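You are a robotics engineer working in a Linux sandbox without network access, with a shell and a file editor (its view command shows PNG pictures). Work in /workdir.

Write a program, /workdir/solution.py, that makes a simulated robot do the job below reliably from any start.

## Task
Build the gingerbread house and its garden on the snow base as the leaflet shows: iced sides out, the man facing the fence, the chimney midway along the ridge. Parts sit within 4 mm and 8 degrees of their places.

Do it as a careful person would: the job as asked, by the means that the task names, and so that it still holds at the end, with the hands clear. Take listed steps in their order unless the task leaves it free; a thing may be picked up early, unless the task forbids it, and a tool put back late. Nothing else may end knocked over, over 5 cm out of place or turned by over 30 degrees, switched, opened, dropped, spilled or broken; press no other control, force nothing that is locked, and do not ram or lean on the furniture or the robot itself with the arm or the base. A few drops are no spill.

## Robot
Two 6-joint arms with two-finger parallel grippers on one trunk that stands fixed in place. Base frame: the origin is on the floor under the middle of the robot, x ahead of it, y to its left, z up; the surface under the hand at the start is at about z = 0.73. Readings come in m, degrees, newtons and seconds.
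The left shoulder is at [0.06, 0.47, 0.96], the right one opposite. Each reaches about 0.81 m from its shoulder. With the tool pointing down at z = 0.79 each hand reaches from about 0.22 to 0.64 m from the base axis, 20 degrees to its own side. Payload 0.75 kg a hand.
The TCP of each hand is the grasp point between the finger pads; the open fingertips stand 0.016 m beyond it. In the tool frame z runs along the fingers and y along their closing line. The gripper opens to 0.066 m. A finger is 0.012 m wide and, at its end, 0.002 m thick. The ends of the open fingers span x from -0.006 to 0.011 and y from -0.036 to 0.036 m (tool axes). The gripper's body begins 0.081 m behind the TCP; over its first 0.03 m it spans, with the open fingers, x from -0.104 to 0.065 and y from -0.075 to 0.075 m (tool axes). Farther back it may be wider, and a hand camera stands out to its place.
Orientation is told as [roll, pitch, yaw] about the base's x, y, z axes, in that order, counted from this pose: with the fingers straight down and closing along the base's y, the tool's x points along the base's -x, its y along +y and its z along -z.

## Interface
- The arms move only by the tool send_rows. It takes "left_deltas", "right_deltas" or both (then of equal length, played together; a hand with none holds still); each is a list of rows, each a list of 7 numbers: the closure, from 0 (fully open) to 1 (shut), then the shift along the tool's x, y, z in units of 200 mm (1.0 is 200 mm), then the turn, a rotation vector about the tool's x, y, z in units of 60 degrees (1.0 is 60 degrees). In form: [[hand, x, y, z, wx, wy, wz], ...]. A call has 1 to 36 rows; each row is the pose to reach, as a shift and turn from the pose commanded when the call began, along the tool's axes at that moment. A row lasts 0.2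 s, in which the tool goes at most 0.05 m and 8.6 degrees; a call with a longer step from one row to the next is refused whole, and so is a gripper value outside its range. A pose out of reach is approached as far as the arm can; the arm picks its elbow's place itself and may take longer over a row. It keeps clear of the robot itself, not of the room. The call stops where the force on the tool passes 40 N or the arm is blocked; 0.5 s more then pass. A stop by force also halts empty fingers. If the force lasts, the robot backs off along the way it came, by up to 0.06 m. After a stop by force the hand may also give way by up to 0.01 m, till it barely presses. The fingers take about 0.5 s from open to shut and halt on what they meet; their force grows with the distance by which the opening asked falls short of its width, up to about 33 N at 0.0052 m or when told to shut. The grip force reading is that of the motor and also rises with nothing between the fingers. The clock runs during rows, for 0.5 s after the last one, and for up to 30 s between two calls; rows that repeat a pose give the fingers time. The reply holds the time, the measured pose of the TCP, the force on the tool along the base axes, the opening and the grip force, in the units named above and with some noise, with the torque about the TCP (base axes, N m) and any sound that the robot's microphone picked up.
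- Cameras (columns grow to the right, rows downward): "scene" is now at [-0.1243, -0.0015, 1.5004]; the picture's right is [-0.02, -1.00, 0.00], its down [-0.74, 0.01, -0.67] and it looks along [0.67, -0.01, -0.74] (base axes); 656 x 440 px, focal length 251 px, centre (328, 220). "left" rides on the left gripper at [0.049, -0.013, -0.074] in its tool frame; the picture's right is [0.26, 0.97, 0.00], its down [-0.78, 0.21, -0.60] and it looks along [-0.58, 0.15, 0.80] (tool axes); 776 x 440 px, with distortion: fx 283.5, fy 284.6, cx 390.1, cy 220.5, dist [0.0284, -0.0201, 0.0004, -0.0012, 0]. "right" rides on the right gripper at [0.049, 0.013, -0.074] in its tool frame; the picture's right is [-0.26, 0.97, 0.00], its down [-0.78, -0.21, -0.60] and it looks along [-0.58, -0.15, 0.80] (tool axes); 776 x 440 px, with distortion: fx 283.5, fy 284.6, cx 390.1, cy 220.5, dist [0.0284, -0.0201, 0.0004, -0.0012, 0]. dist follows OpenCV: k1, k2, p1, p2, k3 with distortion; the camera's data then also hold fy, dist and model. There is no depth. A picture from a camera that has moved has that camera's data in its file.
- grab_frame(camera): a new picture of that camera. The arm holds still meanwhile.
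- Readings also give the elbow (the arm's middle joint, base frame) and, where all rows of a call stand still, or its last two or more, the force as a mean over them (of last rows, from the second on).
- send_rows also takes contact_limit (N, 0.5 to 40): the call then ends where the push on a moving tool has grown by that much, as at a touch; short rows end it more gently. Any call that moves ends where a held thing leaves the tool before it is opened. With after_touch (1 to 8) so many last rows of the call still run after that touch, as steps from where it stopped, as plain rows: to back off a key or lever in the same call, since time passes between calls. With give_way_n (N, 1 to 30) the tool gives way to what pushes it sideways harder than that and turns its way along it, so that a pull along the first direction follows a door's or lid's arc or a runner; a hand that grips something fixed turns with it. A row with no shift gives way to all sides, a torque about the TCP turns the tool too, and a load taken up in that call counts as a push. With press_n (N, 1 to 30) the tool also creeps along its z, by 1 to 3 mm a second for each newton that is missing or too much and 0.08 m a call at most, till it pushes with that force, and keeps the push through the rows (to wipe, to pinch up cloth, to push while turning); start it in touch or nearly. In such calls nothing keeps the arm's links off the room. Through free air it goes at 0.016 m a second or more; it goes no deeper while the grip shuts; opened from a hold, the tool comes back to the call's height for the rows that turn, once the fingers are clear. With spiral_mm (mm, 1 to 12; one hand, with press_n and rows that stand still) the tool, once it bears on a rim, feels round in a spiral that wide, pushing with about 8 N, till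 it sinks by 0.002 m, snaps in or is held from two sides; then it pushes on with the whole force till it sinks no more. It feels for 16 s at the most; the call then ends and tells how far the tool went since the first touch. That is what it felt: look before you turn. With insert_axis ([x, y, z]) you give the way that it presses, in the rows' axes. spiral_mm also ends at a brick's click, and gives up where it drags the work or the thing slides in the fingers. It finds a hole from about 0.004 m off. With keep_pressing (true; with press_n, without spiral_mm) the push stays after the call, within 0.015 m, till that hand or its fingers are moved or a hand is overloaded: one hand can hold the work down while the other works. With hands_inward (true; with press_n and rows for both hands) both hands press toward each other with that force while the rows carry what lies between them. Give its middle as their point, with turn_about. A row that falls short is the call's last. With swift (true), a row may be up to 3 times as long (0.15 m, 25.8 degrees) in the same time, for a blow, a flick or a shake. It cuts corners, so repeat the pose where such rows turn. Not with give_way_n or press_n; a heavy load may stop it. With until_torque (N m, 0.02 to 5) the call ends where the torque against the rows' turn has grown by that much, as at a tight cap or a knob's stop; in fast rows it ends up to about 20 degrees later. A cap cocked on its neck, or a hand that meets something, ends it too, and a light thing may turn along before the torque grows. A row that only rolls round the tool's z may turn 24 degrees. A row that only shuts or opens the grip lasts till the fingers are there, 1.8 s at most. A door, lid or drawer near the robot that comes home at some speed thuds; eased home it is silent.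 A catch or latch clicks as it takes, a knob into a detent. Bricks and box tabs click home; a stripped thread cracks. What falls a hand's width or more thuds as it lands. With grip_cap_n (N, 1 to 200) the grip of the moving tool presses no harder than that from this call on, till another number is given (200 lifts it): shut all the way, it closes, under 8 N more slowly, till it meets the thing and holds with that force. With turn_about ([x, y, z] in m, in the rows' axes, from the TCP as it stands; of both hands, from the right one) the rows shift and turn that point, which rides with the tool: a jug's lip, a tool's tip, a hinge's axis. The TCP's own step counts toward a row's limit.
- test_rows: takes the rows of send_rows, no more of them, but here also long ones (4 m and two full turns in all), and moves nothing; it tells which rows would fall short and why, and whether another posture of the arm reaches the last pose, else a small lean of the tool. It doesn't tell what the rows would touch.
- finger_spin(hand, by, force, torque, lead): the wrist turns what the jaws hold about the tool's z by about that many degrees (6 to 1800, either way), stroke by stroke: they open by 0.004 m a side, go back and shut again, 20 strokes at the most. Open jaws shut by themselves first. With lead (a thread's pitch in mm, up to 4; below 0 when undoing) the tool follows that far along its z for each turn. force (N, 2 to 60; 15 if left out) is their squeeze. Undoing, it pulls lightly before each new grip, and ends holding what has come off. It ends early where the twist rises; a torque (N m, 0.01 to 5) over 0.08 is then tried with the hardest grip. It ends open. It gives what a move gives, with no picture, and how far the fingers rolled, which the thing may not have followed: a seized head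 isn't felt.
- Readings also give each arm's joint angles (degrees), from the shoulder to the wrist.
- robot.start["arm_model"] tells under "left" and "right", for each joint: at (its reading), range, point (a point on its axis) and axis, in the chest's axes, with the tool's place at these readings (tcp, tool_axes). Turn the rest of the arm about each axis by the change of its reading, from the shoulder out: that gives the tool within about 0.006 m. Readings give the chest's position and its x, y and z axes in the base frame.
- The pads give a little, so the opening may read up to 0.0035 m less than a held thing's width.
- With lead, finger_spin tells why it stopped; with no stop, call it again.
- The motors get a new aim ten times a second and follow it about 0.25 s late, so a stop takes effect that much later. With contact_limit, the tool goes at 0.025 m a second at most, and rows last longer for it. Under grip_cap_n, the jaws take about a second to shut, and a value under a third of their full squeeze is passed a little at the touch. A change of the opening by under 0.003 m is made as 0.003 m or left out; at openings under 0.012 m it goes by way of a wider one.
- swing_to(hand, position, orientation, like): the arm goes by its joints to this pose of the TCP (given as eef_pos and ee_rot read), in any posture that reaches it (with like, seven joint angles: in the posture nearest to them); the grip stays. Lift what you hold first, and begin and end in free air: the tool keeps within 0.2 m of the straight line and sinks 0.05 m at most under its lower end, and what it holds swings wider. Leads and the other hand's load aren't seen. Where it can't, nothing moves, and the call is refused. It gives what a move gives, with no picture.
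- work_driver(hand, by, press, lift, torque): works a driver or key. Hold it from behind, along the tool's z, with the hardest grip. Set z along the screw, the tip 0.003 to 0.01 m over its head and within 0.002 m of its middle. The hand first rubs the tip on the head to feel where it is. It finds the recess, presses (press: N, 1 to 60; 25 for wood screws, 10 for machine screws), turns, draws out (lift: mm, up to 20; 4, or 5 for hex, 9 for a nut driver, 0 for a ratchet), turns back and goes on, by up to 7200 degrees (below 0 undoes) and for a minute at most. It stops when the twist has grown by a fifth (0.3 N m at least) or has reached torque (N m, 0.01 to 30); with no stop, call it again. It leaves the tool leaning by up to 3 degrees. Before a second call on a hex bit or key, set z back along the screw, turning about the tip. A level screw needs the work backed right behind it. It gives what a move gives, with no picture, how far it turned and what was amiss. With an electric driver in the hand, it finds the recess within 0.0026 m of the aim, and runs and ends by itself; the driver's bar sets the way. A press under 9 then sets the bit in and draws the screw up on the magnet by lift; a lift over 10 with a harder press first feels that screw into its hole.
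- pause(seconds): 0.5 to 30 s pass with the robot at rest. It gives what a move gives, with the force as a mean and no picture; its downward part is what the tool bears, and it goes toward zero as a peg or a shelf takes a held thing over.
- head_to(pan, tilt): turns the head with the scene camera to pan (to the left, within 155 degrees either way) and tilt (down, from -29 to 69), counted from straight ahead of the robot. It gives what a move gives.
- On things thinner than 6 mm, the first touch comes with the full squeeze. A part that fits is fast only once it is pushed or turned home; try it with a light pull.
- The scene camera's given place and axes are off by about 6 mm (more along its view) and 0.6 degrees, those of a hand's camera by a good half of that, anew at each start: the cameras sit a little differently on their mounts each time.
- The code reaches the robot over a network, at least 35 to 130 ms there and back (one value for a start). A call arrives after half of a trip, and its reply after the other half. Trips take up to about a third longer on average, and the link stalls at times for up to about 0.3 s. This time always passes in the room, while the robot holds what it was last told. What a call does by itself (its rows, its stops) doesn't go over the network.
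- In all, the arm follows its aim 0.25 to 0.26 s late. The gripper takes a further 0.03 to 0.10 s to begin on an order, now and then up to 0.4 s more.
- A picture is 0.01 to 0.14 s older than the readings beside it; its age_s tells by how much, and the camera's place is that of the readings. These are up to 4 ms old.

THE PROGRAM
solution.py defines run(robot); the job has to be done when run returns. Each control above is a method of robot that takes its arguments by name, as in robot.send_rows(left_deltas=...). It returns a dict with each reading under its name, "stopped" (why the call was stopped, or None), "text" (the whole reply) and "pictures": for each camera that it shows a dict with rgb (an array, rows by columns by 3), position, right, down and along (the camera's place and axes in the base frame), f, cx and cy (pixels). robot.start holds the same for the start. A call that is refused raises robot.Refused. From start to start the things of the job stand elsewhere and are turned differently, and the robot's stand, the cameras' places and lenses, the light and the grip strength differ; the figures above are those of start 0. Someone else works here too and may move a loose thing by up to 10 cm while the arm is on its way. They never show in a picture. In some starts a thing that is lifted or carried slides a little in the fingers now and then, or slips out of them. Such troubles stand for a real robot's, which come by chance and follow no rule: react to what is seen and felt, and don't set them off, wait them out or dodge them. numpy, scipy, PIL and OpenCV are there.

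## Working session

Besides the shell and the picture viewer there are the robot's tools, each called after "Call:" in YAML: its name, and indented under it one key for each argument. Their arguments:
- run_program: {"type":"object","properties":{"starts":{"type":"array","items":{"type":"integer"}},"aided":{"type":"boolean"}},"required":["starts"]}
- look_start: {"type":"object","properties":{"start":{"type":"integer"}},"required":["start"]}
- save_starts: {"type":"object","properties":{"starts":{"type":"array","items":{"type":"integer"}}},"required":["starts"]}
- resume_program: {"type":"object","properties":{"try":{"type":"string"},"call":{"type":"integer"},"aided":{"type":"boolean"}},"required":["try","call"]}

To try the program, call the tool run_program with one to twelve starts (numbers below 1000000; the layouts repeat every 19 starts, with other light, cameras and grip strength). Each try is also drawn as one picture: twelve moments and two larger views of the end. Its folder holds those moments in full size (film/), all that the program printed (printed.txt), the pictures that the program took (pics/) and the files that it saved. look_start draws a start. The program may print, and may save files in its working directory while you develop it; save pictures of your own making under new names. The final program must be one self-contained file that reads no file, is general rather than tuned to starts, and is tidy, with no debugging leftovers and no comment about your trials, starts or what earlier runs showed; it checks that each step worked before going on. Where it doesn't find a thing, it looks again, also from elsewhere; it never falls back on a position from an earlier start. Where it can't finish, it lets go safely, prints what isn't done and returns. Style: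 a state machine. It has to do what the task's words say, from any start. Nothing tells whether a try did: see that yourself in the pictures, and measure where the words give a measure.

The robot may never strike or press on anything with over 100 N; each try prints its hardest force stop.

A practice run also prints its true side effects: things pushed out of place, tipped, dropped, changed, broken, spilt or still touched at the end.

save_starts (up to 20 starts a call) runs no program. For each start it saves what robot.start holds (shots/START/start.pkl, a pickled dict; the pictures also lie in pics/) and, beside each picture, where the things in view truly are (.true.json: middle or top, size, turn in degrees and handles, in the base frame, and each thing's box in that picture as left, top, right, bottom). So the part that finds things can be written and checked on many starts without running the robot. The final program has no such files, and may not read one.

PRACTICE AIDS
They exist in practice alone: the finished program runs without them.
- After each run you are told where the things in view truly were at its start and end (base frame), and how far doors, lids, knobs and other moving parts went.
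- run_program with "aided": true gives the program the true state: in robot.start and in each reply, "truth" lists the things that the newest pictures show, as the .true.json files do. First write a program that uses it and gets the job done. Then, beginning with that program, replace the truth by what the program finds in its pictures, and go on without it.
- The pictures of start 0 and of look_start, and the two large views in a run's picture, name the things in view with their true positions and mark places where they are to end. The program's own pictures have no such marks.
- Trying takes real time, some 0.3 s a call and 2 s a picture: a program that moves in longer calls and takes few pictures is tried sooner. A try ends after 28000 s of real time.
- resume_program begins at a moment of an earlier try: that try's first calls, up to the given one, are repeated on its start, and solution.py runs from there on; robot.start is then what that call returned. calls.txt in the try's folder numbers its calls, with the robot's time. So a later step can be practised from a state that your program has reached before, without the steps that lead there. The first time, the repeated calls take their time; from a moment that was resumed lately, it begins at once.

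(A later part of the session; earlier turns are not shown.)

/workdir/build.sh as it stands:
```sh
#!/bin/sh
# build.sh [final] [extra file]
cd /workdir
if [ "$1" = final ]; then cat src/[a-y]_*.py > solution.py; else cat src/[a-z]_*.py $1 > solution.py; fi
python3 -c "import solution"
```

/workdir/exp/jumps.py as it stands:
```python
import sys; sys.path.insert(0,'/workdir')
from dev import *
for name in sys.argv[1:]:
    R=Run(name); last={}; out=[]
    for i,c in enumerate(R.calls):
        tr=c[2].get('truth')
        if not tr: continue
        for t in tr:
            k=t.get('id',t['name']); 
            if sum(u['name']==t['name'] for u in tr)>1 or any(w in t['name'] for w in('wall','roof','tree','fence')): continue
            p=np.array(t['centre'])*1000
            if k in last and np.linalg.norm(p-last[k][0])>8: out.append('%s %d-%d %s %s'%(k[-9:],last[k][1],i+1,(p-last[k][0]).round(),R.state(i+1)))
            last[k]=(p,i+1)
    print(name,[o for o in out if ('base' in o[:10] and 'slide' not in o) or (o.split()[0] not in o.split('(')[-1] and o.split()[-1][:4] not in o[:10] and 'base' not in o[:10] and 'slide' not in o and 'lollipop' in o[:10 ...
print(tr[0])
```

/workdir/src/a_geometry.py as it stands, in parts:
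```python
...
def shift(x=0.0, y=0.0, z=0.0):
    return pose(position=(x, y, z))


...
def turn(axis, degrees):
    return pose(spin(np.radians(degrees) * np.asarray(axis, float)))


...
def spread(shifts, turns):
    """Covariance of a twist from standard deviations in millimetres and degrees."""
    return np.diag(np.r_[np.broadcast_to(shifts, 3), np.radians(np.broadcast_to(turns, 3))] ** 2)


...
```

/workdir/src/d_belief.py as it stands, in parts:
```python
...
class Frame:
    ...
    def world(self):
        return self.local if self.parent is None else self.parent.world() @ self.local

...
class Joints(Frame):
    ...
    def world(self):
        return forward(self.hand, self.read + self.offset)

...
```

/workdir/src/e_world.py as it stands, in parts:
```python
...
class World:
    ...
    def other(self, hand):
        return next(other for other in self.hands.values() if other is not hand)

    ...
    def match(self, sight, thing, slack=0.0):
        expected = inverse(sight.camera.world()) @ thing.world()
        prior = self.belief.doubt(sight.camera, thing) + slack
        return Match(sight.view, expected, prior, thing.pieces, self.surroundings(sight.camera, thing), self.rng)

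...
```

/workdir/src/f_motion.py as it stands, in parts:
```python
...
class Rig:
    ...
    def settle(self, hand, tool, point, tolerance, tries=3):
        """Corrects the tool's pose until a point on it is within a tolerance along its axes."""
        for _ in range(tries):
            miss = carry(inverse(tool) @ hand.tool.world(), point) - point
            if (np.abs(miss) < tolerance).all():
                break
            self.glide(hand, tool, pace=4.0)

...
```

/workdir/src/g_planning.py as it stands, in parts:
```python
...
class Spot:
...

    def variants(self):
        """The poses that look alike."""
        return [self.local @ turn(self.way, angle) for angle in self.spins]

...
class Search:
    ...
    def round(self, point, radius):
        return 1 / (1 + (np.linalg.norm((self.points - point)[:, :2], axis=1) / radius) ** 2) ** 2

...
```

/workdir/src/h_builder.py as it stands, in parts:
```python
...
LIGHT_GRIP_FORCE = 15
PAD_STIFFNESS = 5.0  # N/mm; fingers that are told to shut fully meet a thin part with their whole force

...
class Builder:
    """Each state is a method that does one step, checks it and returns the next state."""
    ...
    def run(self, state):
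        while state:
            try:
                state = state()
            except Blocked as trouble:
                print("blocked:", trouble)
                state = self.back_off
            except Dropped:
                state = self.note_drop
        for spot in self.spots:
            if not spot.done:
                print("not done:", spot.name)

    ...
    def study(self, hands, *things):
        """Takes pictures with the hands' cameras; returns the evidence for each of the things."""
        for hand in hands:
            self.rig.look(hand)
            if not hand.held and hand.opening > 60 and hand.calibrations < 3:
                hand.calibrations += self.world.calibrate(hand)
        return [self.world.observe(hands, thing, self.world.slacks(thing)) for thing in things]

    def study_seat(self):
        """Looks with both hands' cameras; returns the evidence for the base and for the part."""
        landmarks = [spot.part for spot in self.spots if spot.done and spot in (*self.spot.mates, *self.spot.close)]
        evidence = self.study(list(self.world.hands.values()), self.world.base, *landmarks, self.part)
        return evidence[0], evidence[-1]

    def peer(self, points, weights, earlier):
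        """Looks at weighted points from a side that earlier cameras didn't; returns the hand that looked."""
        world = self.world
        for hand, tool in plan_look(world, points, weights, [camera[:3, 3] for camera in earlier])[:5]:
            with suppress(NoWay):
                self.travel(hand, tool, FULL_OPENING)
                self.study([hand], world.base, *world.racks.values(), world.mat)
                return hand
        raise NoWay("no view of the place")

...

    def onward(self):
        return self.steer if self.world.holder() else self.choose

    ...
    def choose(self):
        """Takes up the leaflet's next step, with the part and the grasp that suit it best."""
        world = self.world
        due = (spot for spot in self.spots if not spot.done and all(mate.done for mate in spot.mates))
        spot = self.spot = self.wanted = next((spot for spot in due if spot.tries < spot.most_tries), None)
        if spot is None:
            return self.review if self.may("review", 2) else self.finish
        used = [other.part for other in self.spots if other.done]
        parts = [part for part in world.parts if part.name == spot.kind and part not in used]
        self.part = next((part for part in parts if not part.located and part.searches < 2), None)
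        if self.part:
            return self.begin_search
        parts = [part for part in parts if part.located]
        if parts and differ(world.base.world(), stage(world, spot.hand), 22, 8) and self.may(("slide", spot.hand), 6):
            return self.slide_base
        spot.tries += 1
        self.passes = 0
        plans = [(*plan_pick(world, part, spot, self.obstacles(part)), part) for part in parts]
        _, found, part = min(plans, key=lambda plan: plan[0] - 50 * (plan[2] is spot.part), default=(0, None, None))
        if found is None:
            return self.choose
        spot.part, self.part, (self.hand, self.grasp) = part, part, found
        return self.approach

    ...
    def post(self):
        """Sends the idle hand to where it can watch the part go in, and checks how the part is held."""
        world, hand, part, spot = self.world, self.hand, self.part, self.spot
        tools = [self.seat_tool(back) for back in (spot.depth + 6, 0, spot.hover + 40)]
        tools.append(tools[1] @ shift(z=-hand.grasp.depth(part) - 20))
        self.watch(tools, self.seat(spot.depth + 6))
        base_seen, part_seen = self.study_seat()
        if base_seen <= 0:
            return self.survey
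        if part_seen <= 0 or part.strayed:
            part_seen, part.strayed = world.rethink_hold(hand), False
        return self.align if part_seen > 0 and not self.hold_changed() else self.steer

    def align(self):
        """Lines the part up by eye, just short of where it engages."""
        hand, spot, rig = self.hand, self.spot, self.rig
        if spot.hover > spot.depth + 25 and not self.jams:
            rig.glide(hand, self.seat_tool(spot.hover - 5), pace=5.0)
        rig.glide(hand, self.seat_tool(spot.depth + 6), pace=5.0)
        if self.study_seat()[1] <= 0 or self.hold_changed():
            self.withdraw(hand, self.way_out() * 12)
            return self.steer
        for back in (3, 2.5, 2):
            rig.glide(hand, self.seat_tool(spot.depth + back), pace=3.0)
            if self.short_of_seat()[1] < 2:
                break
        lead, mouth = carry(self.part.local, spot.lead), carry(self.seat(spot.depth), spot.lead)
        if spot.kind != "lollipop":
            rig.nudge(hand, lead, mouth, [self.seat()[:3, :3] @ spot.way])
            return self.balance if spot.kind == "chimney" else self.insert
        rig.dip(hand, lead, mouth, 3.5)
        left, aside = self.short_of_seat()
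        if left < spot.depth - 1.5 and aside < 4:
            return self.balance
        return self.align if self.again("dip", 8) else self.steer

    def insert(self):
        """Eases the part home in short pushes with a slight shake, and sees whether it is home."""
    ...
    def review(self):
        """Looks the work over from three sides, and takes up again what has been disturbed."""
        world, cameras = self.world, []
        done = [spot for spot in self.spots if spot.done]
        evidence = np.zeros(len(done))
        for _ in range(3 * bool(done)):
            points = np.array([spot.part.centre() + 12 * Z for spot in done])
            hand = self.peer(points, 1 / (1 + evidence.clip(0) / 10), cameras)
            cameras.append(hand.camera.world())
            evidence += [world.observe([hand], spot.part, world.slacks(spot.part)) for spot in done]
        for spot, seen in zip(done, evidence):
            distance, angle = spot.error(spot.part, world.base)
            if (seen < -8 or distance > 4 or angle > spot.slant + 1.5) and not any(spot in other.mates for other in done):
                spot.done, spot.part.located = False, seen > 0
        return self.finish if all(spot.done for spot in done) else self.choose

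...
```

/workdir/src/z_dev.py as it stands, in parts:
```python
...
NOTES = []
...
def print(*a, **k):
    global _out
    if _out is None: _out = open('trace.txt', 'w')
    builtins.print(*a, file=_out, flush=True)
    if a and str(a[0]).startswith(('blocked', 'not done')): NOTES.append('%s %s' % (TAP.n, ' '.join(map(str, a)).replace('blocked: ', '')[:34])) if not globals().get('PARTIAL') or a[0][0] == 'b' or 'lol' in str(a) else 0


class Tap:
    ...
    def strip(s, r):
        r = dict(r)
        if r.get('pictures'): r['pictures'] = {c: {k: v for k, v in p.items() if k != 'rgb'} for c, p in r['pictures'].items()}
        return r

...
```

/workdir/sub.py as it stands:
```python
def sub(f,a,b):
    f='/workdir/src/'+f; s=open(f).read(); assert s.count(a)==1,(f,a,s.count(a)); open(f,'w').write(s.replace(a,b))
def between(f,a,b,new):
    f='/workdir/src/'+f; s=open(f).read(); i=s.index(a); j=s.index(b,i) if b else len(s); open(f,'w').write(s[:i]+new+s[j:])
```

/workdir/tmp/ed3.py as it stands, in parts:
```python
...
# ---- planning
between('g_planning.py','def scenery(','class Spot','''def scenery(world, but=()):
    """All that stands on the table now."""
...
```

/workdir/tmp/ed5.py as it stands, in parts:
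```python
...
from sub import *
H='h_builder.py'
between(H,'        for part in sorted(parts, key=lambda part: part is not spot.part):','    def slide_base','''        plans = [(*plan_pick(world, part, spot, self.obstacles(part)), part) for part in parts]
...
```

```bash
cd /workdir && cat src/c_vision.py src/d_belief.py
```

```text
# ---------------------------------------------------------------- vision

LOG_OFFSET = 12.0
EDGE_NOISE = 0.3  # pixels
SHARP_NOISE, ROUND_NOISE = 0.2, 0.35  # millimetres; a shiny ball's rim shifts with the light
TONE_MIX = np.array([[0.2, 0.3, 0.1], [1, -1, 0], [0, 0.7, -0.7]], np.float32)


def tone(rgb):
    """Brightness, redness and yellowness on a log scale: differences don't depend on the light."""
    return np.log(rgb + LOG_OFFSET) @ TONE_MIX.T


TONES = tone(PALETTE)


class View:
    """A picture with its lens."""

    def __init__(self, picture):
        self.rgb = np.asarray(picture["rgb"], np.float32)
        self.size = np.array(self.rgb.shape[1::-1])
        self.focal = np.array([picture["f"], picture.get("fy", picture["f"])])
        self.centre = np.array([picture["cx"], picture["cy"]])
        self.lens = np.array(picture.get("dist", np.zeros(5)), float)
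        axes = np.array([picture["right"], picture["down"], picture["along"]]).T
        self.stated = pose(Rotation.from_matrix(axes).as_matrix(), np.array(picture["position"]) * 1000)
        self.tones, self.slopes = tone(self.rgb), {}

    def pixels(self, points):
        x, y = np.moveaxis(points[..., :2] / np.maximum(points[..., 2:], 1e-3), -1, 0)
        k1, k2, p1, p2, k3 = self.lens
        r2 = np.minimum(x * x + y * y, 3.0)
        scale = 1 + r2 * (k1 + r2 * (k2 + r2 * k3))
        bent = (x * scale + 2 * p1 * x * y + p2 * (r2 + 2 * x * x),
                y * scale + 2 * p2 * x * y + p1 * (r2 + 2 * y * y))
        return np.stack(bent, -1) * self.focal + self.centre

    def rays(self, pixels):
        rays = lifted((pixels - self.centre) / self.focal, 1)
        for _ in range(4):
            rays[:, :2] += (pixels - self.pixels(rays)) / self.focal
        return rays

    def inside(self, pixels, margin=5):
        return ((pixels > margin) & (pixels < self.size - 1 - margin)).all(-1)

    def sample(self, pixels):
        pixels = pixels.astype(np.float32)
        return cv2.remap(self.rgb, pixels[..., 0], pixels[..., 1], cv2.INTER_CUBIC,
                         borderMode=cv2.BORDER_REPLICATE).clip(0, 255)

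    def slope(self, blur):
        """Gradients of the tones, scaled so that a step reads as its height."""
        if blur not in self.slopes:
            soft = cv2.GaussianBlur(self.tones, (0, 0), blur) * np.float32(np.hypot(blur, 1) * 2.5 / 8)
            both = np.dstack([cv2.Sobel(soft, cv2.CV_32F, *order) for order in ((1, 0), (0, 1))])
            both[[0, -1]] = both[:, [0, -1]] = 0
            self.slopes[blur] = both.reshape(-1, 6)
        return self.slopes[blur]


def cast(rays, solids):
    """Depth, colour and solid's index along each ray; solids are (pose in the camera, pieces)."""
    depth, colour, index = np.full(len(rays), np.inf), np.full(len(rays), WOOD), np.full(len(rays), -1)
    for k, (place, pieces) in enumerate(solids):
        eye, local = inverse(place)[:3, 3], rays @ place[:3, :3]
        for piece in pieces:
            reach, paint = piece.hit(eye, local)
            nearer = reach < depth
            depth[nearer], colour[nearer], index[nearer] = reach[nearer], paint[nearer], k
    return depth, colour, index


class Outline:
    """The edges of one thing that a view should show, with the colours on either side."""

    def __init__(self, view, place, pieces, others, limit=450):
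        self.view = view
        found = [piece.edges(inverse(place)[:3, 3]) for piece in pieces]
        self.points, self.tangents = (np.vstack(column) for column in zip(*found))
        seen = carry(place, self.points)
        pixels, _, length = self.project(place)
        self.keep((seen[:, 2] > 20) & (np.abs(seen[:, :2]).max(1) < 1.7 * seen[:, 2])
                  & view.inside(pixels) & (length > 0.15))
        stride = max(1, len(self.points) / limit / 2)
        self.keep(np.arange(0, len(self.points) - 0.5, stride).astype(int))
        pixels, normals, length = self.project(place)
        offsets = np.array([0, -0.9, 0.9, -2.6, 2.6])[:, None, None]
        rays = view.rays((pixels + offsets * normals).reshape(-1, 2))
        depth, colour, index = (a.reshape(5, -1) for a in cast(rays, [(place, pieces)] + others))
        contrast, own = TONES[colour[2]] - TONES[colour[1]], np.where(index[1] == 0, 0, 1)
        shown = (depth[0] > carry(place, self.points)[:, 2] - 1.0) & (index[1:3] == 0).any(0)
        strength = np.minimum(np.linalg.norm(contrast, axis=1) / 0.15, 1)
        shown &= (strength > 0.5) & ~((colour == BLACK) & (index > 0)).any(0)
        plain = (colour[1] == colour[3]) & (colour[2] == colour[4])
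        self.keep(shown)
        self.contrast, self.side = contrast[shown], own[shown]
        self.colour = colour[1 + own, np.arange(len(own))][shown]
        self.weight = (np.minimum(length * stride / 10, 1) * np.where(plain, 1, 0.35) * strength)[shown]
        roughness = ROUND_NOISE if isinstance(pieces[0], Ball) else SHARP_NOISE
        self.noise = np.hypot(EDGE_NOISE, roughness * view.focal[0] / carry(place, self.points)[:, 2])

    def keep(self, chosen):
        self.points, self.tangents = self.points[chosen], self.tangents[chosen]

    def project(self, place):
        pixels = self.view.pixels(carry(place, self.points))
        along = (self.view.pixels(carry(place, self.points + self.tangents * 0.01)) - pixels) * 100
        return pixels, unit(along) @ [[0, 1], [-1, 0]], np.linalg.norm(along, axis=1)

    def motion(self, place):
        """How each point's pixel moves with a twist of the thing."""
        steps = np.diag([0.01] * 3 + [1e-4] * 3)
        still = self.view.pixels(carry(place, self.points))
        return np.stack([(self.view.pixels(carry(place @ from_twist(step), self.points)) - still)
                         / step.sum() for step in steps], -1)

    def information(self, place):
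        """What seeing all these edges would tell about the thing's twist."""
        slope = np.einsum("pi,pij->pj", self.project(place)[1], self.motion(place))
        return (slope.T * self.weight / self.noise ** 2) @ slope

    def search(self, place, prior, rng):
        """The twist within the prior that best lays the edges on the picture's."""
        few = np.linspace(0, len(self.points) - 1, min(len(self.points), 160)).astype(int)
        pixels, normals, _ = (a[few] for a in self.project(place))
        motion, contrast, weight = self.motion(place)[few], self.contrast[few], self.weight[few]
        wanted = contrast / np.maximum((contrast ** 2).sum(1, keepdims=True), 0.05)
        wanted = (normals[:, :, None] * wanted[:, None]).reshape(-1, 6).astype(np.float32)
        root, flat = np.linalg.cholesky(prior), motion.reshape(-1, 6)
        sway = np.linalg.svd(flat @ root, compute_uv=False) / np.sqrt(len(few))
        if sway[0] < 0.8:
            return np.zeros(6)
        extent = np.linalg.norm(pixels.std(0))
        blurs = [b for b in (5, 3, 1.8) if b < min(sway[0] / 2.5, extent / 7)] + [1, 1]
        count = int(np.clip(60 * np.prod(np.maximum(sway / blurs[0], 1)), 400, 12000))
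        guesses = np.r_[np.zeros((1, 6)), rng.normal(size=(count, 6)) * 1.2]
        stiffness = (flat @ root).T @ (flat @ root) / len(few)
        for k, blur in enumerate(blurs + [0.6]):
            if k:
                jitter = np.linalg.cholesky(np.linalg.inv(2 * np.eye(6) + stiffness * 2.5 / blur ** 2))
                guesses = np.r_[guesses, np.repeat(guesses, 20, 0)
                                + rng.normal(size=(20 * len(guesses), 6)) @ jitter.T]
            moved = (guesses @ (flat @ root).T).reshape(len(guesses), -1, 2) + pixels
            cells = np.clip(np.rint(moved), 0, self.view.size - 1).astype(np.int32)
            slopes = self.view.slope(max(blur, 1))[cells[..., 1] * self.view.size[0] + cells[..., 0]]
            score = np.einsum("gpc,pc->gp", slopes, wanted).clip(-0.3, 0.8) @ weight / weight.sum()
            score -= 0.004 * (guesses ** 2).sum(1)
            guesses = guesses[np.argsort(-score)[:48 >> k // 2]]
        return root @ guesses[0]

    def measure(self, place, span):
        """How far along its normal each edge is seen, and whether it looks as it should."""
        pixels, normals, _ = self.project(place)
        steps = np.arange(-span - 2, span + 2.01, 0.5)
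        profile = self.view.sample(pixels[:, None] + steps[:, None] * normals[:, None])
        direction = unit(self.contrast)
        mix = direction @ TONE_MIX / (profile.mean(1) + LOG_OFFSET)
        level = np.einsum("psc,pc->ps", profile, mix)
        rise = (level[:, 4:] + level[:, 3:-1] - level[:, 1:-3] - level[:, :-4])[:, 1:-1]
        peaks = (rise[:, 1:-1] >= rise[:, :-2]) & (rise[:, 1:-1] > rise[:, 2:])
        favour = np.exp(-0.7 * (steps[4:-4] / span) ** 2)
        at, rows = (np.where(peaks, rise[:, 1:-1], 0) * favour).argmax(1), np.arange(len(pixels))
        before, top, after = (rise[rows, at + k] for k in range(3))
        offset = steps[at + 4] + 0.25 * (before - after) / np.minimum(before - 2 * top + after, -1e-6)
        sides = tone(np.stack([profile[rows, at + 1], profile[rows, at + 7]]))
        step = ((sides[1] - sides[0]) * direction).sum(1)
        tint = np.abs(sides[self.side, rows, 1] - TONES[self.colour, 1])
        good = (peaks[rows, at] & (step > np.clip(0.25 * np.linalg.norm(self.contrast, axis=1), 0.03, 0.2))
                & (tint < 0.3 + 0.5 * np.abs(TONES[self.colour, 1])) & self.view.inside(pixels, 2))
        return offset, normals, good


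class Match:
    """The pose of a thing in a camera's frame, fitted to the picture's edges.

    Its evidence is above zero where the picture speaks for the thing's being there, and below
    zero where it speaks against it.
    """

    def __init__(self, view, expected, prior, pieces, others, rng):
        self.place, self.prior, self.covariance = expected, prior, prior
        self.quality = self.evidence = self.surprise = 0.0
        self.outline = Outline(view, expected, pieces, others)
        self.expected_support = self.outline.weight.sum()
        if len(self.outline.points) < 8:
            return
        self.place = expected @ from_twist(self.outline.search(expected, prior, rng))
        stiffness = np.linalg.inv(prior)
        for spans in ((3.5, 2.5), (2, 1.5)):
            outline = self.outline = Outline(view, self.place, pieces, others)
            if len(outline.points) < 8:
                return
            for span in spans:
                offset, normals, good = outline.measure(self.place, span)
                slope = np.einsum("pi,pij->pj", normals, outline.motion(self.place))
                away, step = to_twist(inverse(expected) @ self.place), np.zeros(6)
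                for scale in np.array([1, 0.6, 0.4, 0.3, 0.3]) * span:
                    miss = offset - slope @ step
                    trust = 1 / (1 + miss ** 2 / (scale ** 2 + outline.noise ** 2)) ** 2
                    weight = outline.weight * good * trust / outline.noise ** 2
                    information = (slope.T * weight) @ slope + stiffness
                    step = np.linalg.solve(information, (slope.T * weight) @ offset - stiffness @ away)
                self.place = self.place @ from_twist(step)
        self.fitting = good & (np.abs(offset - slope @ step) < 0.5 + 1.2 * outline.noise)
        self.covariance, extent = np.linalg.inv(information), outline.weight.sum()
        self.quality = outline.weight @ self.fitting / extent
        self.surprise = np.sqrt((away + step) @ stiffness @ (away + step))
        freedom = np.linalg.slogdet(prior @ information)[1]
        self.evidence = 3 * extent / (1 + extent / 50) * (self.quality - 0.35) - self.surprise ** 2 / 2 - freedom / 4

    def settled(self):
        """Whether a wider search could not do better."""
        return self.expected_support < 3 or self.quality > 0.72 and self.surprise < 3


class Clues:
    """Where a picture shows colours that the known things don't account for."""

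    def __init__(self, view, camera, solids):
        self.view, self.camera, self.solids = view, camera, solids
        pixels = np.stack(np.meshgrid(*(np.arange(1, size, 3) for size in view.size)), -1)
        depth, colour, _ = cast(view.rays(pixels.reshape(-1, 2)), solids)
        self.depth, colour = (cv2.resize(a.reshape(pixels.shape[:2]).astype(np.float32), view.size.tolist(),
                                         interpolation=cv2.INTER_NEAREST) for a in (depth, colour))
        colour, tones = colour.astype(int), cv2.GaussianBlur(view.tones, (0, 0), 0.7)
        neutral = np.isin(colour, (WHITE, MAT, WOOD)) & np.isfinite(self.depth)
        tones -= np.median((tones - TONES[colour])[neutral], axis=0) if neutral.any() else 0
        misfit = np.minimum(np.linalg.norm((tones - TONES[:, None, None]) * np.float32((0.6, 1, 1)), axis=-1), 0.7)
        misfit[WHITE] = misfit[[WHITE, SHADE]].min(0)
        near = [cv2.dilate(np.uint8(colour == k), np.ones((7, 7))) > 0 for k in range(len(PALETTE))]
        self.gain = np.clip(np.where(near, misfit, np.inf).min(0) - misfit, -0.2, 0.25)
        self.gain[:, near[BLACK] | np.isinf(self.depth)] = 0

    def blobs(self, colour, least):
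        """The area (mm^2) and middle in the room of each stray patch of a colour."""
        mask = cv2.morphologyEx(np.uint8(self.gain[colour] > 0.1), cv2.MORPH_OPEN, np.ones((3, 3)))
        count, labels = cv2.connectedComponents(cv2.dilate(mask, np.ones((9, 9))))
        found = []
        for label in range(1, count):
            rows, columns = np.nonzero((labels == label) & (mask > 0))
            ray, depth = self.view.rays(np.c_[columns, rows].mean(0)[None])[0], np.median(self.depth[rows, columns])
            area = len(rows) * (depth / self.view.focal[0]) ** 2 / np.linalg.norm(ray)
            found.append((area, carry(self.camera, ray * (depth - 10))))
        return [blob for blob in found if blob[0] > least]

    def score(self, points, colours, blur):
        """How much better than the known things coloured points explain the picture."""
        seen = carry(inverse(self.camera), points)
        column, row = np.moveaxis(np.clip(self.view.pixels(seen) + 0.5, 0, self.view.size - 1).astype(int), -1, 0)
        gain = np.array([cv2.blur(layer, (blur, blur)) for layer in self.gain])
        gain[:, [0, -1]] = gain[:, :, [0, -1]] = 0
        return (gain[colours, row, column] * (seen[..., 2] < self.depth[row, column] + 6)).mean(-1)


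class Sketch:
    """What a shape shows from every side, as coloured points; it finds the shape in any pose."""

    def __init__(self, pieces, middle, radius, own_colour):
        k = np.arange(150)
        height = (2 * k + 1) / len(k) - 1
        self.sides = np.c_[np.sqrt(1 - height ** 2)[:, None] * np.c_[np.cos(2.4 * k), np.sin(2.4 * k)], height]
        grid = np.mgrid[-1:1:70j, -1:1:70j].reshape(2, -1).T * radius
        points, colours, areas = [], [], []
        for side in self.sides:
            eye = middle + 2000 * side
            rays = grid @ np.linalg.svd(side[None])[2][1:] - 2000 * side
            depth, colour, _ = cast(rays, [(shift(*-eye), pieces)])
            hits = np.flatnonzero(np.isfinite(depth))
            areas.append(len(hits) * (radius / 35) ** 2)
            hits = hits[np.linspace(0, len(hits) - 1, 130).astype(int)]
            points.append(eye + rays[hits] * depth[hits, None])
            colours.append(colour[hits])
        self.points, self.colours, self.areas = np.array(points), np.array(colours), np.array(areas)
        self.anchor, self.radius = self.points[self.colours == own_colour].mean(0), radius
        self.points -= self.anchor

    def score(self, clues, floor, turns, places, blur):
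        total = 0
        for clue in clues:
            side = (np.einsum("ni,nij->nj", clue.camera[:3, 3] - places, turns) @ self.sides.T).argmax(1)
            points = self.points[side] @ turns.transpose(0, 2, 1) + places[:, None]
            sunk = np.clip(floor(points) - points[..., 2] - 2, 0, 8).mean(1)
            total += (clue.score(points, self.colours[side], blur) - sunk / 20) * self.areas[side]
        return total

    def guesses(self, clues, floor, near, rng, count=12000):
        """The likeliest distinct poses in the room, for a shape whose colour was seen near a point."""
        turns = Rotation.random(count, random_state=rng)
        level = turns.as_quat() * np.where(rng.random((count, 1)) < 0.5, (0.1, 0.1, 1, 1), (1, 1, 0.1, 0.1))
        turns = np.r_[turns.as_matrix()[::2], Rotation.from_quat(level).as_matrix()[1::2]]
        places = near + np.outer(rng.uniform(-10, 70, count) * rng.random(count), unit(clues[0].camera[:3, 3] - near))
        places += rng.normal(size=(count, 3)) * self.radius / 12
        best = np.argsort(-self.score(clues, floor, turns, places, 9))[:50]
        turns, places = turns[best], places[best]
        for size, blur in ((1, 7), (1, 5), (0.7, 5), (0.7, 3), (0.5, 3), (0.5, 3), (0.3, 1), (0.2, 1), (0.15, 1)):
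            steps = rng.normal(size=(len(turns), 60, 6)) * size * (rng.random((len(turns), 60, 6)) < 0.6)
            steps[:, 0] = 0
            tried = Rotation.from_rotvec(steps[..., 3:].reshape(-1, 3) * 0.2).as_matrix() @ np.repeat(turns, 60, 0)
            moved = (places[:, None] + steps[..., :3] * 5).reshape(-1, 3)
            scores = self.score(clues, floor, tried, moved, blur)
            best = scores.reshape(-1, 60).argmax(1) + 60 * np.arange(len(turns))
            turns, places = tried[best], moved[best]
        found = []
        for k in np.argsort(-scores[best]):
            guess = pose(turns[k], places[k]) @ shift(*-self.anchor)
            if all(np.abs(guess - other)[:3, 2:].dot((30, 1)).max() > 8 for other in found):
                found.append(guess)
        return found[:5]

# ---------------------------------------------------------------- what is believed to be where

class Belief:
    """One Kalman filter over the errors of the arms, the cameras and all things' places."""

    def __init__(self):
        self.frames, self.covariance = [], np.zeros((0, 0))

    def enrol(self, frame):
        self.frames.append(frame)
        self.covariance = np.pad(self.covariance, (0, 6))
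        return slice(len(self.covariance) - 6, len(self.covariance))

    def loosen(self, frame, noise, memory=1.0):
        self.covariance[frame.rows] *= memory
        self.covariance[:, frame.rows] *= memory
        self.covariance[frame.rows, frame.rows] += noise

    def link(self, observer, frame):
        """How all errors twist a frame, in its own axes, as the observer sees it."""
        return adjoint(inverse(frame.world())) @ (frame.influence() - observer.influence())

    def doubt(self, observer, frame):
        link = self.link(observer, frame)
        return link @ self.covariance @ link.T + spread(0.1, 0.04)

    def absorb(self, observer, frame, place, prior, posterior):
        """Takes in that the frame's place was refined from the prior to the posterior."""
        gain = self.covariance @ self.link(observer, frame).T @ np.linalg.inv(prior)
        for _ in range(3):
            errors = gain @ to_twist(inverse(inverse(observer.world()) @ frame.world()) @ place)
            for other in self.frames:
                other.correct(errors[other.rows])
        self.covariance -= gain @ (prior - posterior) @ gain.T
        self.covariance = (self.covariance + self.covariance.T) / 2


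class Frame:
    """A pose that rides on a parent frame (or on the room) and is known within some spread."""

    def __init__(self, belief, parent, local, doubt):
        self.belief, self.rows = belief, belief.enrol(self)
        self.settle(parent, local, doubt)

    def settle(self, parent, local, doubt, pivot=np.eye(4)):
        self.parent, self.local = parent, local
        self.belief.loosen(self, about(pivot, doubt), memory=0.0)

    def world(self):
        return self.local if self.parent is None else self.parent.world() @ self.local

    def twists(self):
        return adjoint(self.world())

    def influence(self):
        out = np.zeros((6, len(self.belief.covariance))) if self.parent is None else self.parent.influence()
        out[:, self.rows] = self.twists()
        return out

    def correct(self, error):
        self.local = self.local @ from_twist(error)


class Joints(Frame):
    """An arm's end, by its joint readings and their unknown offsets."""

    def __init__(self, belief, hand):
        super().__init__(belief, None, np.eye(4), np.diag(np.radians([1.2, 2, 2.2, 2, 2.2, 2]) ** 2))
        self.hand, self.read, self.offset = hand, np.zeros(6), np.zeros(6)

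    def world(self):
        return forward(self.hand, self.read + self.offset)

    def twists(self):
        return joint_twists(self.hand, self.read + self.offset)

    def slopes(self, point):
        """How fast each joint moves a point that rides on the arm's end."""
        twists = self.twists()
        return twists[:3] + np.cross(twists[3:].T, point).T

    def correct(self, error):
        self.offset = self.offset + error


class Thing(Frame):
    def __init__(self, belief, name, pieces, parent, local, doubt):
        super().__init__(belief, parent, local, doubt)
        self.name, self.pieces, self.located = name, pieces, True
        self.hull = Hull(np.vstack([piece.cloud(5.0) for piece in pieces]))
        self.middle = (self.hull.skin.min(0) + self.hull.skin.max(0)) / 2

    def centre(self):
        return carry(self.world(), self.middle)
```

```bash
cd /workdir && cat jumps.py; ls runs | sed 's/_start.*//' | uniq -c | awk '$1>=3{printf "%s:%s ",$2,$1}'; echo; python3 jumps.py 044 | cut -c1-420; python3 jumps.py 034 | cut -c1-420
```

```text
"""Parts that turn up at a new place while the program was working on something else."""
import pickle,glob,numpy as np,sys
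for d in sorted(glob.glob(f'runs/{sys.argv[1]}_start*')):
    L=pickle.load(open(d+'/log.pkl','rb')); seen={}; out=[]; base=None
    st=lambda n:([('','',0)]+[s for s in L['states'] if s[2]<n])[-1]
    for i,c in enumerate([(0,0,L['start'])]+L['calls']):
        tr=c[2].get('truth') or []
        for t in tr:
            if t['name']=='snow base': base=(np.array(t['centre'])*1000,np.radians(t['yaw']))
        for t in tr:
            k=t['name']; p=np.array(t['centre'])*1000; name,spot,_=st(i); own=k.split()[-1] in (spot or '').split()
            a=base[1]; q=np.array([[np.cos(a),np.sin(a),0],[-np.sin(a),np.cos(a),0],[0,0,1]])@(p-base[0]); old=seen.setdefault(k,[])
            if old:
                O=np.array(old); dist=np.linalg.norm(O[:,0]-p,axis=1).min(); d2=np.linalg.norm(O[:,1]-q,axis=1).min() if k!='snow base' else 99
                if min(dist,d2)>7 and name!='slide_base' and not own and i: out.append('%s @%d moved %.0f to %s %s tilt %s'%(k[-9:],i,dist,q.round(),(name,spot),t['tilt']))
            old.append((p,q))
    if out: print(d[9:],out[:4])
008:3 012:6 013:6 016:8 018:6 033:8 034:6 043:8 044:10 045:10 
start1 [" lollipop @13 moved 130 to [383.  -1.  -5.] ('take_bearings', None) tilt 90"]
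start10 [" lollipop @126 moved 91 to [346. 196.   3.] ('bring', 'back gable') tilt 90", "bread man @509 moved 23 to [-13. -56.  25.] ('align', 'right lollipop') tilt 52", "d chimney @715 moved 12 to [ -1.  48. 146.] ('hand_over', 'man') tilt 6"]
start11 [" lollipop @10 moved 84 to [ 304. -149.    8.] ('take_bearings', None) tilt 66"]
start15 [" lollipop @114 moved 128 to [327. 115.   3.] ('bring', 'back gable') tilt 90"]
start16 [" lollipop @697 moved 208 to [-107.   68.   31.] ('approach', 'left fence') tilt 0"]
start4 [" lollipop @435 moved 140 to [296.   4.   3.] ('post', 'left pointed tree half') tilt 90"]
start5 [" lollipop @114 moved 176 to [246. 203.   3.] ('bring', 'back gable') tilt 90"]
start6 [" lollipop @59 moved 198 to [225. 221.   3.] ('bring', 'left wall') tilt 90", " lollipop @320 moved 18 to [ 373. -102.   26.] ('approach', 'chimney') tilt 0", " lollipop @368 moved 17 to [245.  49.   3.] ('bring', 'left forked tree half') tilt 90"]
start8 [" lollipop @85 moved 65 to [370. 182.  26.] ('bring', 'right wall') tilt 0"]
start0 [" lollipop @140 moved 298 to [138. 205.   3.] ('bring', 'back gable') tilt 90"]
start1 [" lollipop @13 moved 130 to [383.  -1.  -5.] ('take_bearings', None) tilt 90"]
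start14 [" lollipop @13 moved 95 to [ -24. -376.    6.] ('take_bearings', None) tilt 97"]
start3 [" lollipop @279 moved 168 to [275. 206.   3.] ('bring', 'left roof panel') tilt 90"]
start4 [" lollipop @335 moved 139 to [298.  14.   3.] ('post', 'left forked tree half') tilt 90"]
start9 ["bread man @611 moved 44 to [  2. -36.  12.] ('balance', 'right lollipop') tilt 90"]
```

```bash
cd /workdir && python3 - <<'EOF'
import glob,re,collections,numpy as np
low=[]; allv=collections.defaultdict(list)
for f in sorted(glob.glob('runs/04[45]_start*/trace.txt')):
    state=None
    for l in open(f):
        m=re.match(r'([A-Z_]+) \[(.*?)\]',l)
        if m: state,spot=m[1],m[2]; continue
        m=re.match(r'      (\w[\w ]*?) (ok|NO) \|',l)
        if m and state in('POST',) and m[1] not in('base',):
            e=sum(int(x) for x in re.findall(r' e(-?\d+) q',l))
            own=m[1] in spot or (m[1]=='roof' and 'roof' in spot)
            if not own:
                allv[(spot.replace('left ','').replace('right ',''),m[1])].append(e)
                if e<3: low.append((e,f[5:18],spot,l.strip()[:110]))
for k,v in allv.items(): print(k,len(v),np.percentile(v,[0,10,50]))
for x in sorted(low)[:10]: print(x)
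EOF
```

```text
('back gable', 'wall') 46 [25.  27.5 53. ]
('front gable', 'wall') 44 [15.  18.  24.5]
('roof panel', 'back gable') 46 [-2.   1.  15.5]
('roof panel', 'front gable') 46 [-4.  5. 15.]
('chimney', 'roof') 42 [23. 28. 40.]
('pointed tree half', 'forked tree') 43 [26. 28. 32.]
(-4, '044_start8/tr', 'left roof panel', 'front gable NO | #196l e-4 q0.32 s18 z1.3 d0.7/0.4')
(-2, '044_start5/tr', 'left roof panel', 'front gable NO | #197l e-2 q0.33 s16 z0.5 d0.3/0.2')
(-2, '045_start96/t', 'right roof panel', 'back gable NO | #225l e-3 q0.08 s4 z0.2 d0.1/0.0 | #226r e1 q0.49 s2 z0.1 d0.0/0.0')
(-1, '044_start8/tr', 'right roof panel', 'back gable NO | #249l e-0 q0.36 s6 z0.1 d0.1/0.0 | #250r e-1 q0.00 s1 z0.0 d0.0/0.0')
(-1, '045_start109/', 'right roof panel', 'back gable NO | #247l e0 q0.38 s6 z0.1 d0.0/0.0 | #248r e-1 q0.13 s2 z0.1 d0.0/0.0')
(1, '044_start1/tr', 'right roof panel', 'back gable ok | #212l e-2 q0.23 s4 z0.1 d0.1/0.1 | #213r e3 q0.97 s2 z0.4 d0.2/0.1')
(1, '044_start16/t', 'right roof panel', 'back gable ok | #217l e-3 q0.10 s4 z0.1 d0.1/0.1 | #218r e4 q0.89 s3 z0.5 d0.1/0.1')
(1, '044_start6/tr', 'right roof panel', 'back gable ok | #275l e0 q0.40 s8 z0.7 d0.3/0.2 | #276r e1 q0.59 s2 z0.3 d0.1/0.0')
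(1, '044_start8/tr', 'right roof panel', 'back gable ok | #253l e-2 q0.28 s8 z0.8 d0.4/0.2 | #254r e3 q0.97 s2 z0.1 d0.0/0.0')
(1, '045_start112/', 'right roof panel', 'back gable ok | #235l e0 q0.00 s1 z0.0 d0.1/0.1 | #236r e1 q0.55 s3 z0.3 d0.1/0.0')
```

```bash
cd /workdir && cat > tmp/e.py <<'EOF'
import sys; sys.path.insert(0, '/workdir')
from sub import sub, between
f='h_builder.py'
between(f, '    def study_seat(self):', '    def peer(self', '''    def study_seat(self):
        """Looks with both hands' cameras; returns the evidence for the base, each built mate and the part."""
        spot = self.spot
        landmarks = [other.part for other in self.spots if other.done and other in (*spot.mates, *spot.close)]
        return self.study(list(self.world.hands.values()), self.world.base, *landmarks, self.part)

''')
s=open('src/'+f).read().replace('self.study_seat()[1]','self.study_seat()[-1]'); open('src/'+f,'w').write(s)
sub(f, '''        base_seen, part_seen = self.study_seat()
        if base_seen <= 0:
            return self.survey
''', '''        base_seen, *mates_seen, part_seen = self.study_seat()
        if base_seen <= 0:
            return self.survey
        for mate, seen in zip(spot.mates, mates_seen):
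            if seen < -12:
                self.reopen(mate, False)
        if not spot.ready():
            return self.set_down
''')
sub(f, '''    def onward(self):''', '''    def reopen(self, spot, located):
        """Puts a disturbed place back on the list, unless something that is built rests on its part."""
        if not any(other.done and spot in other.mates for other in self.spots):
            spot.done, spot.part.located = False, located

    def onward(self):''')
sub(f, '''            if (seen < -8 or distance > 4 or angle > spot.slant + 1.5) and not any(spot in other.mates for other in done):
                spot.done, spot.part.located = False, seen > 0
''', '''            if seen < -8 or distance > 4 or angle > spot.slant + 1.5:
                self.reopen(spot, seen > 0)
''')
sub(f, '''        due = (spot for spot in self.spots if not spot.done and all(mate.done for mate in spot.mates))
''', '''        due = (spot for spot in self.spots if not spot.done and spot.ready())
''')
sub('g_planning.py', '''    def variants(self):''', '''    def ready(self):
        return all(mate.done for mate in self.mates)

    def variants(self):''')
sub(f, '''            except Blocked as trouble:
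''', '''            except (Blocked, *RECKONING_ERRORS) as trouble:
''')
sub(f, '''PAD_STIFFNESS =''', '''RECKONING_ERRORS = (ArithmeticError, LookupError, TypeError, ValueError)
PAD_STIFFNESS =''')
sub('z_dev.py', '''    builtins.print(*a, file=_out, flush=True)
''', '''    builtins.print(*a, file=_out, flush=True)
    if a and a[0] == 'blocked:' and not isinstance(a[1], Blocked): builtins.print(traceback.format_exc(), file=_out, flush=True); NOTES.append('EXC')
''')
EOF
python3 tmp/e.py && ./build.sh && time python3 exp/dry.py 0 -117 1 | tail -3; awk 'length>120{print FILENAME": "FNR": "length}' src/[a-h]_*.py | wc -l; ls exp | tr '\n' ' '; cat res.py
```

```text
NOTES 469 hand lolli
OFF [] calls 574 t 755.5999999999998 real 26 cpu 28
14
arm.py basefit.py dbg1.py dbg2.py dry.py e1.py e2.py e3.py e4.py e5.py faces.py fact_an.py fingfit.py h1.py hops.py hops2.py jumps.py k1.py k2.py kin.py lag.py lib.py lol1.py lol2.py lol3.py lol4.sh lolcases.py lolchain.py lolfeas.py lolmap.py lyfeas.py nud.py offs.py only2.py p1.py p2.py p3.py pinchfeas.py probe1.py probe2.py probe_fit.py probe_fit2.py probe_fit3.py s1.py t1.py t2.py t3.py t4.py taus.py v1.py v2.py v3.py v4.py v5.py vis.py x_fact.py x_lol.py x_right.py x_search.py x_still.py x_wrist.py """res.py RUN call [state] [max_calls] [extra.py]: builds solution.py to resume at that snapshot"""
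import sys,pickle,base64,os
run,n=sys.argv[1],int(sys.argv[2]); state=sys.argv[3] if len(sys.argv)>3 else 'choose'
L=pickle.load(open(f'/workdir/runs/{run}/log.pkl','rb')); key=[k for k in L['snaps'] if k[0]<=n and k[1]==state][-1]
s='RESUME=(%r,%r)\nMAX_CALLS=%s\n'%(base64.b64encode(L['snaps'][key]),state,sys.argv[4] if len(sys.argv)>4 else 1600)
if len(sys.argv)>5: s+=open(sys.argv[5]).read()
open('/workdir/tmp/x.py','w').write(s); os.system('/workdir/build.sh tmp/x.py'); print(key,len(s))
real	0m26.449s
user	0m27.644s
sys	0m0.228s
```

```bash
cd /workdir && cat > exp/x_fake.py <<'EOF'

PARTIAL = True
MAX_CALLS = 620
def dev_setup(b):
    yaw = [t['yaw'] for t in TAP.start['truth'] if 'base' in t['name']][0]
    case = {-50: 'A', 6: 'B', -117: 'C', -113: 'D', -64: 'E'}[round(yaw)]
    fake = {'A': 'left wall', 'B': 'right forked tree half', 'C': 'right roof panel'}.get(case)
    keep = {'A': b.spots[:4], 'B': b.spots[7:11], 'C': b.spots[:7], 'D': b.spots[:4], 'E': b.spots[7:12]}[case]
    for s in b.spots:
        if s not in keep: s.tries = s.most_tries
    NOTES.append('case ' + case)
    once = set()
    def first(k):
        new = k not in once; once.add(k)
        if new: print('FAKE', k); NOTES.append('%d fake' % TAP.n)
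        return new
    def displace(thing, x, y, a=0):
        thing.local = shift(x, y) @ thing.local @ turn(Z, a)
    old_approach, old_bring, old_post = Builder.approach, Builder.bring, Builder.post
    def approach(self):
        if self.spot.name == fake and first('done'):
            self.part.settle(self.world.base, self.spot.local, spread(0.5, 0.5)); self.spot.done = True
            return self.choose
        if case == 'D' and self.spot.name == 'right wall' and first('rack'): displace(self.world.racks['plate rack'], 60, -50, 5)
        if case == 'E' and self.spot.name == 'right forked tree half' and first('rack'): displace(self.world.racks['garden rack'], -30, 60, -6)
        if case == 'E' and self.spot.name == 'man' and first('man'): self.part.local = shift(-60, 70, 0) @ self.part.local
        return old_approach(self)
    def bring(self):
        if case == 'D' and self.spot.name == 'left wall' and first('base'): displace(self.world.base, -50, -60, 8)
        return old_bring(self)
    def post(self):
        if case == 'D' and self.spot.name == 'back gable' and first('base2'): displace(self.world.base, 40, -70, -5)
        if case == 'E' and self.spot.name == 'left pointed tree half' and first('base2'): displace(self.world.base, -30, 25, 4)
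        return old_post(self)
    Builder.approach, Builder.bring, Builder.post = approach, bring, post
EOF
./build.sh exp/x_fake.py
```

```text
(no output)
```

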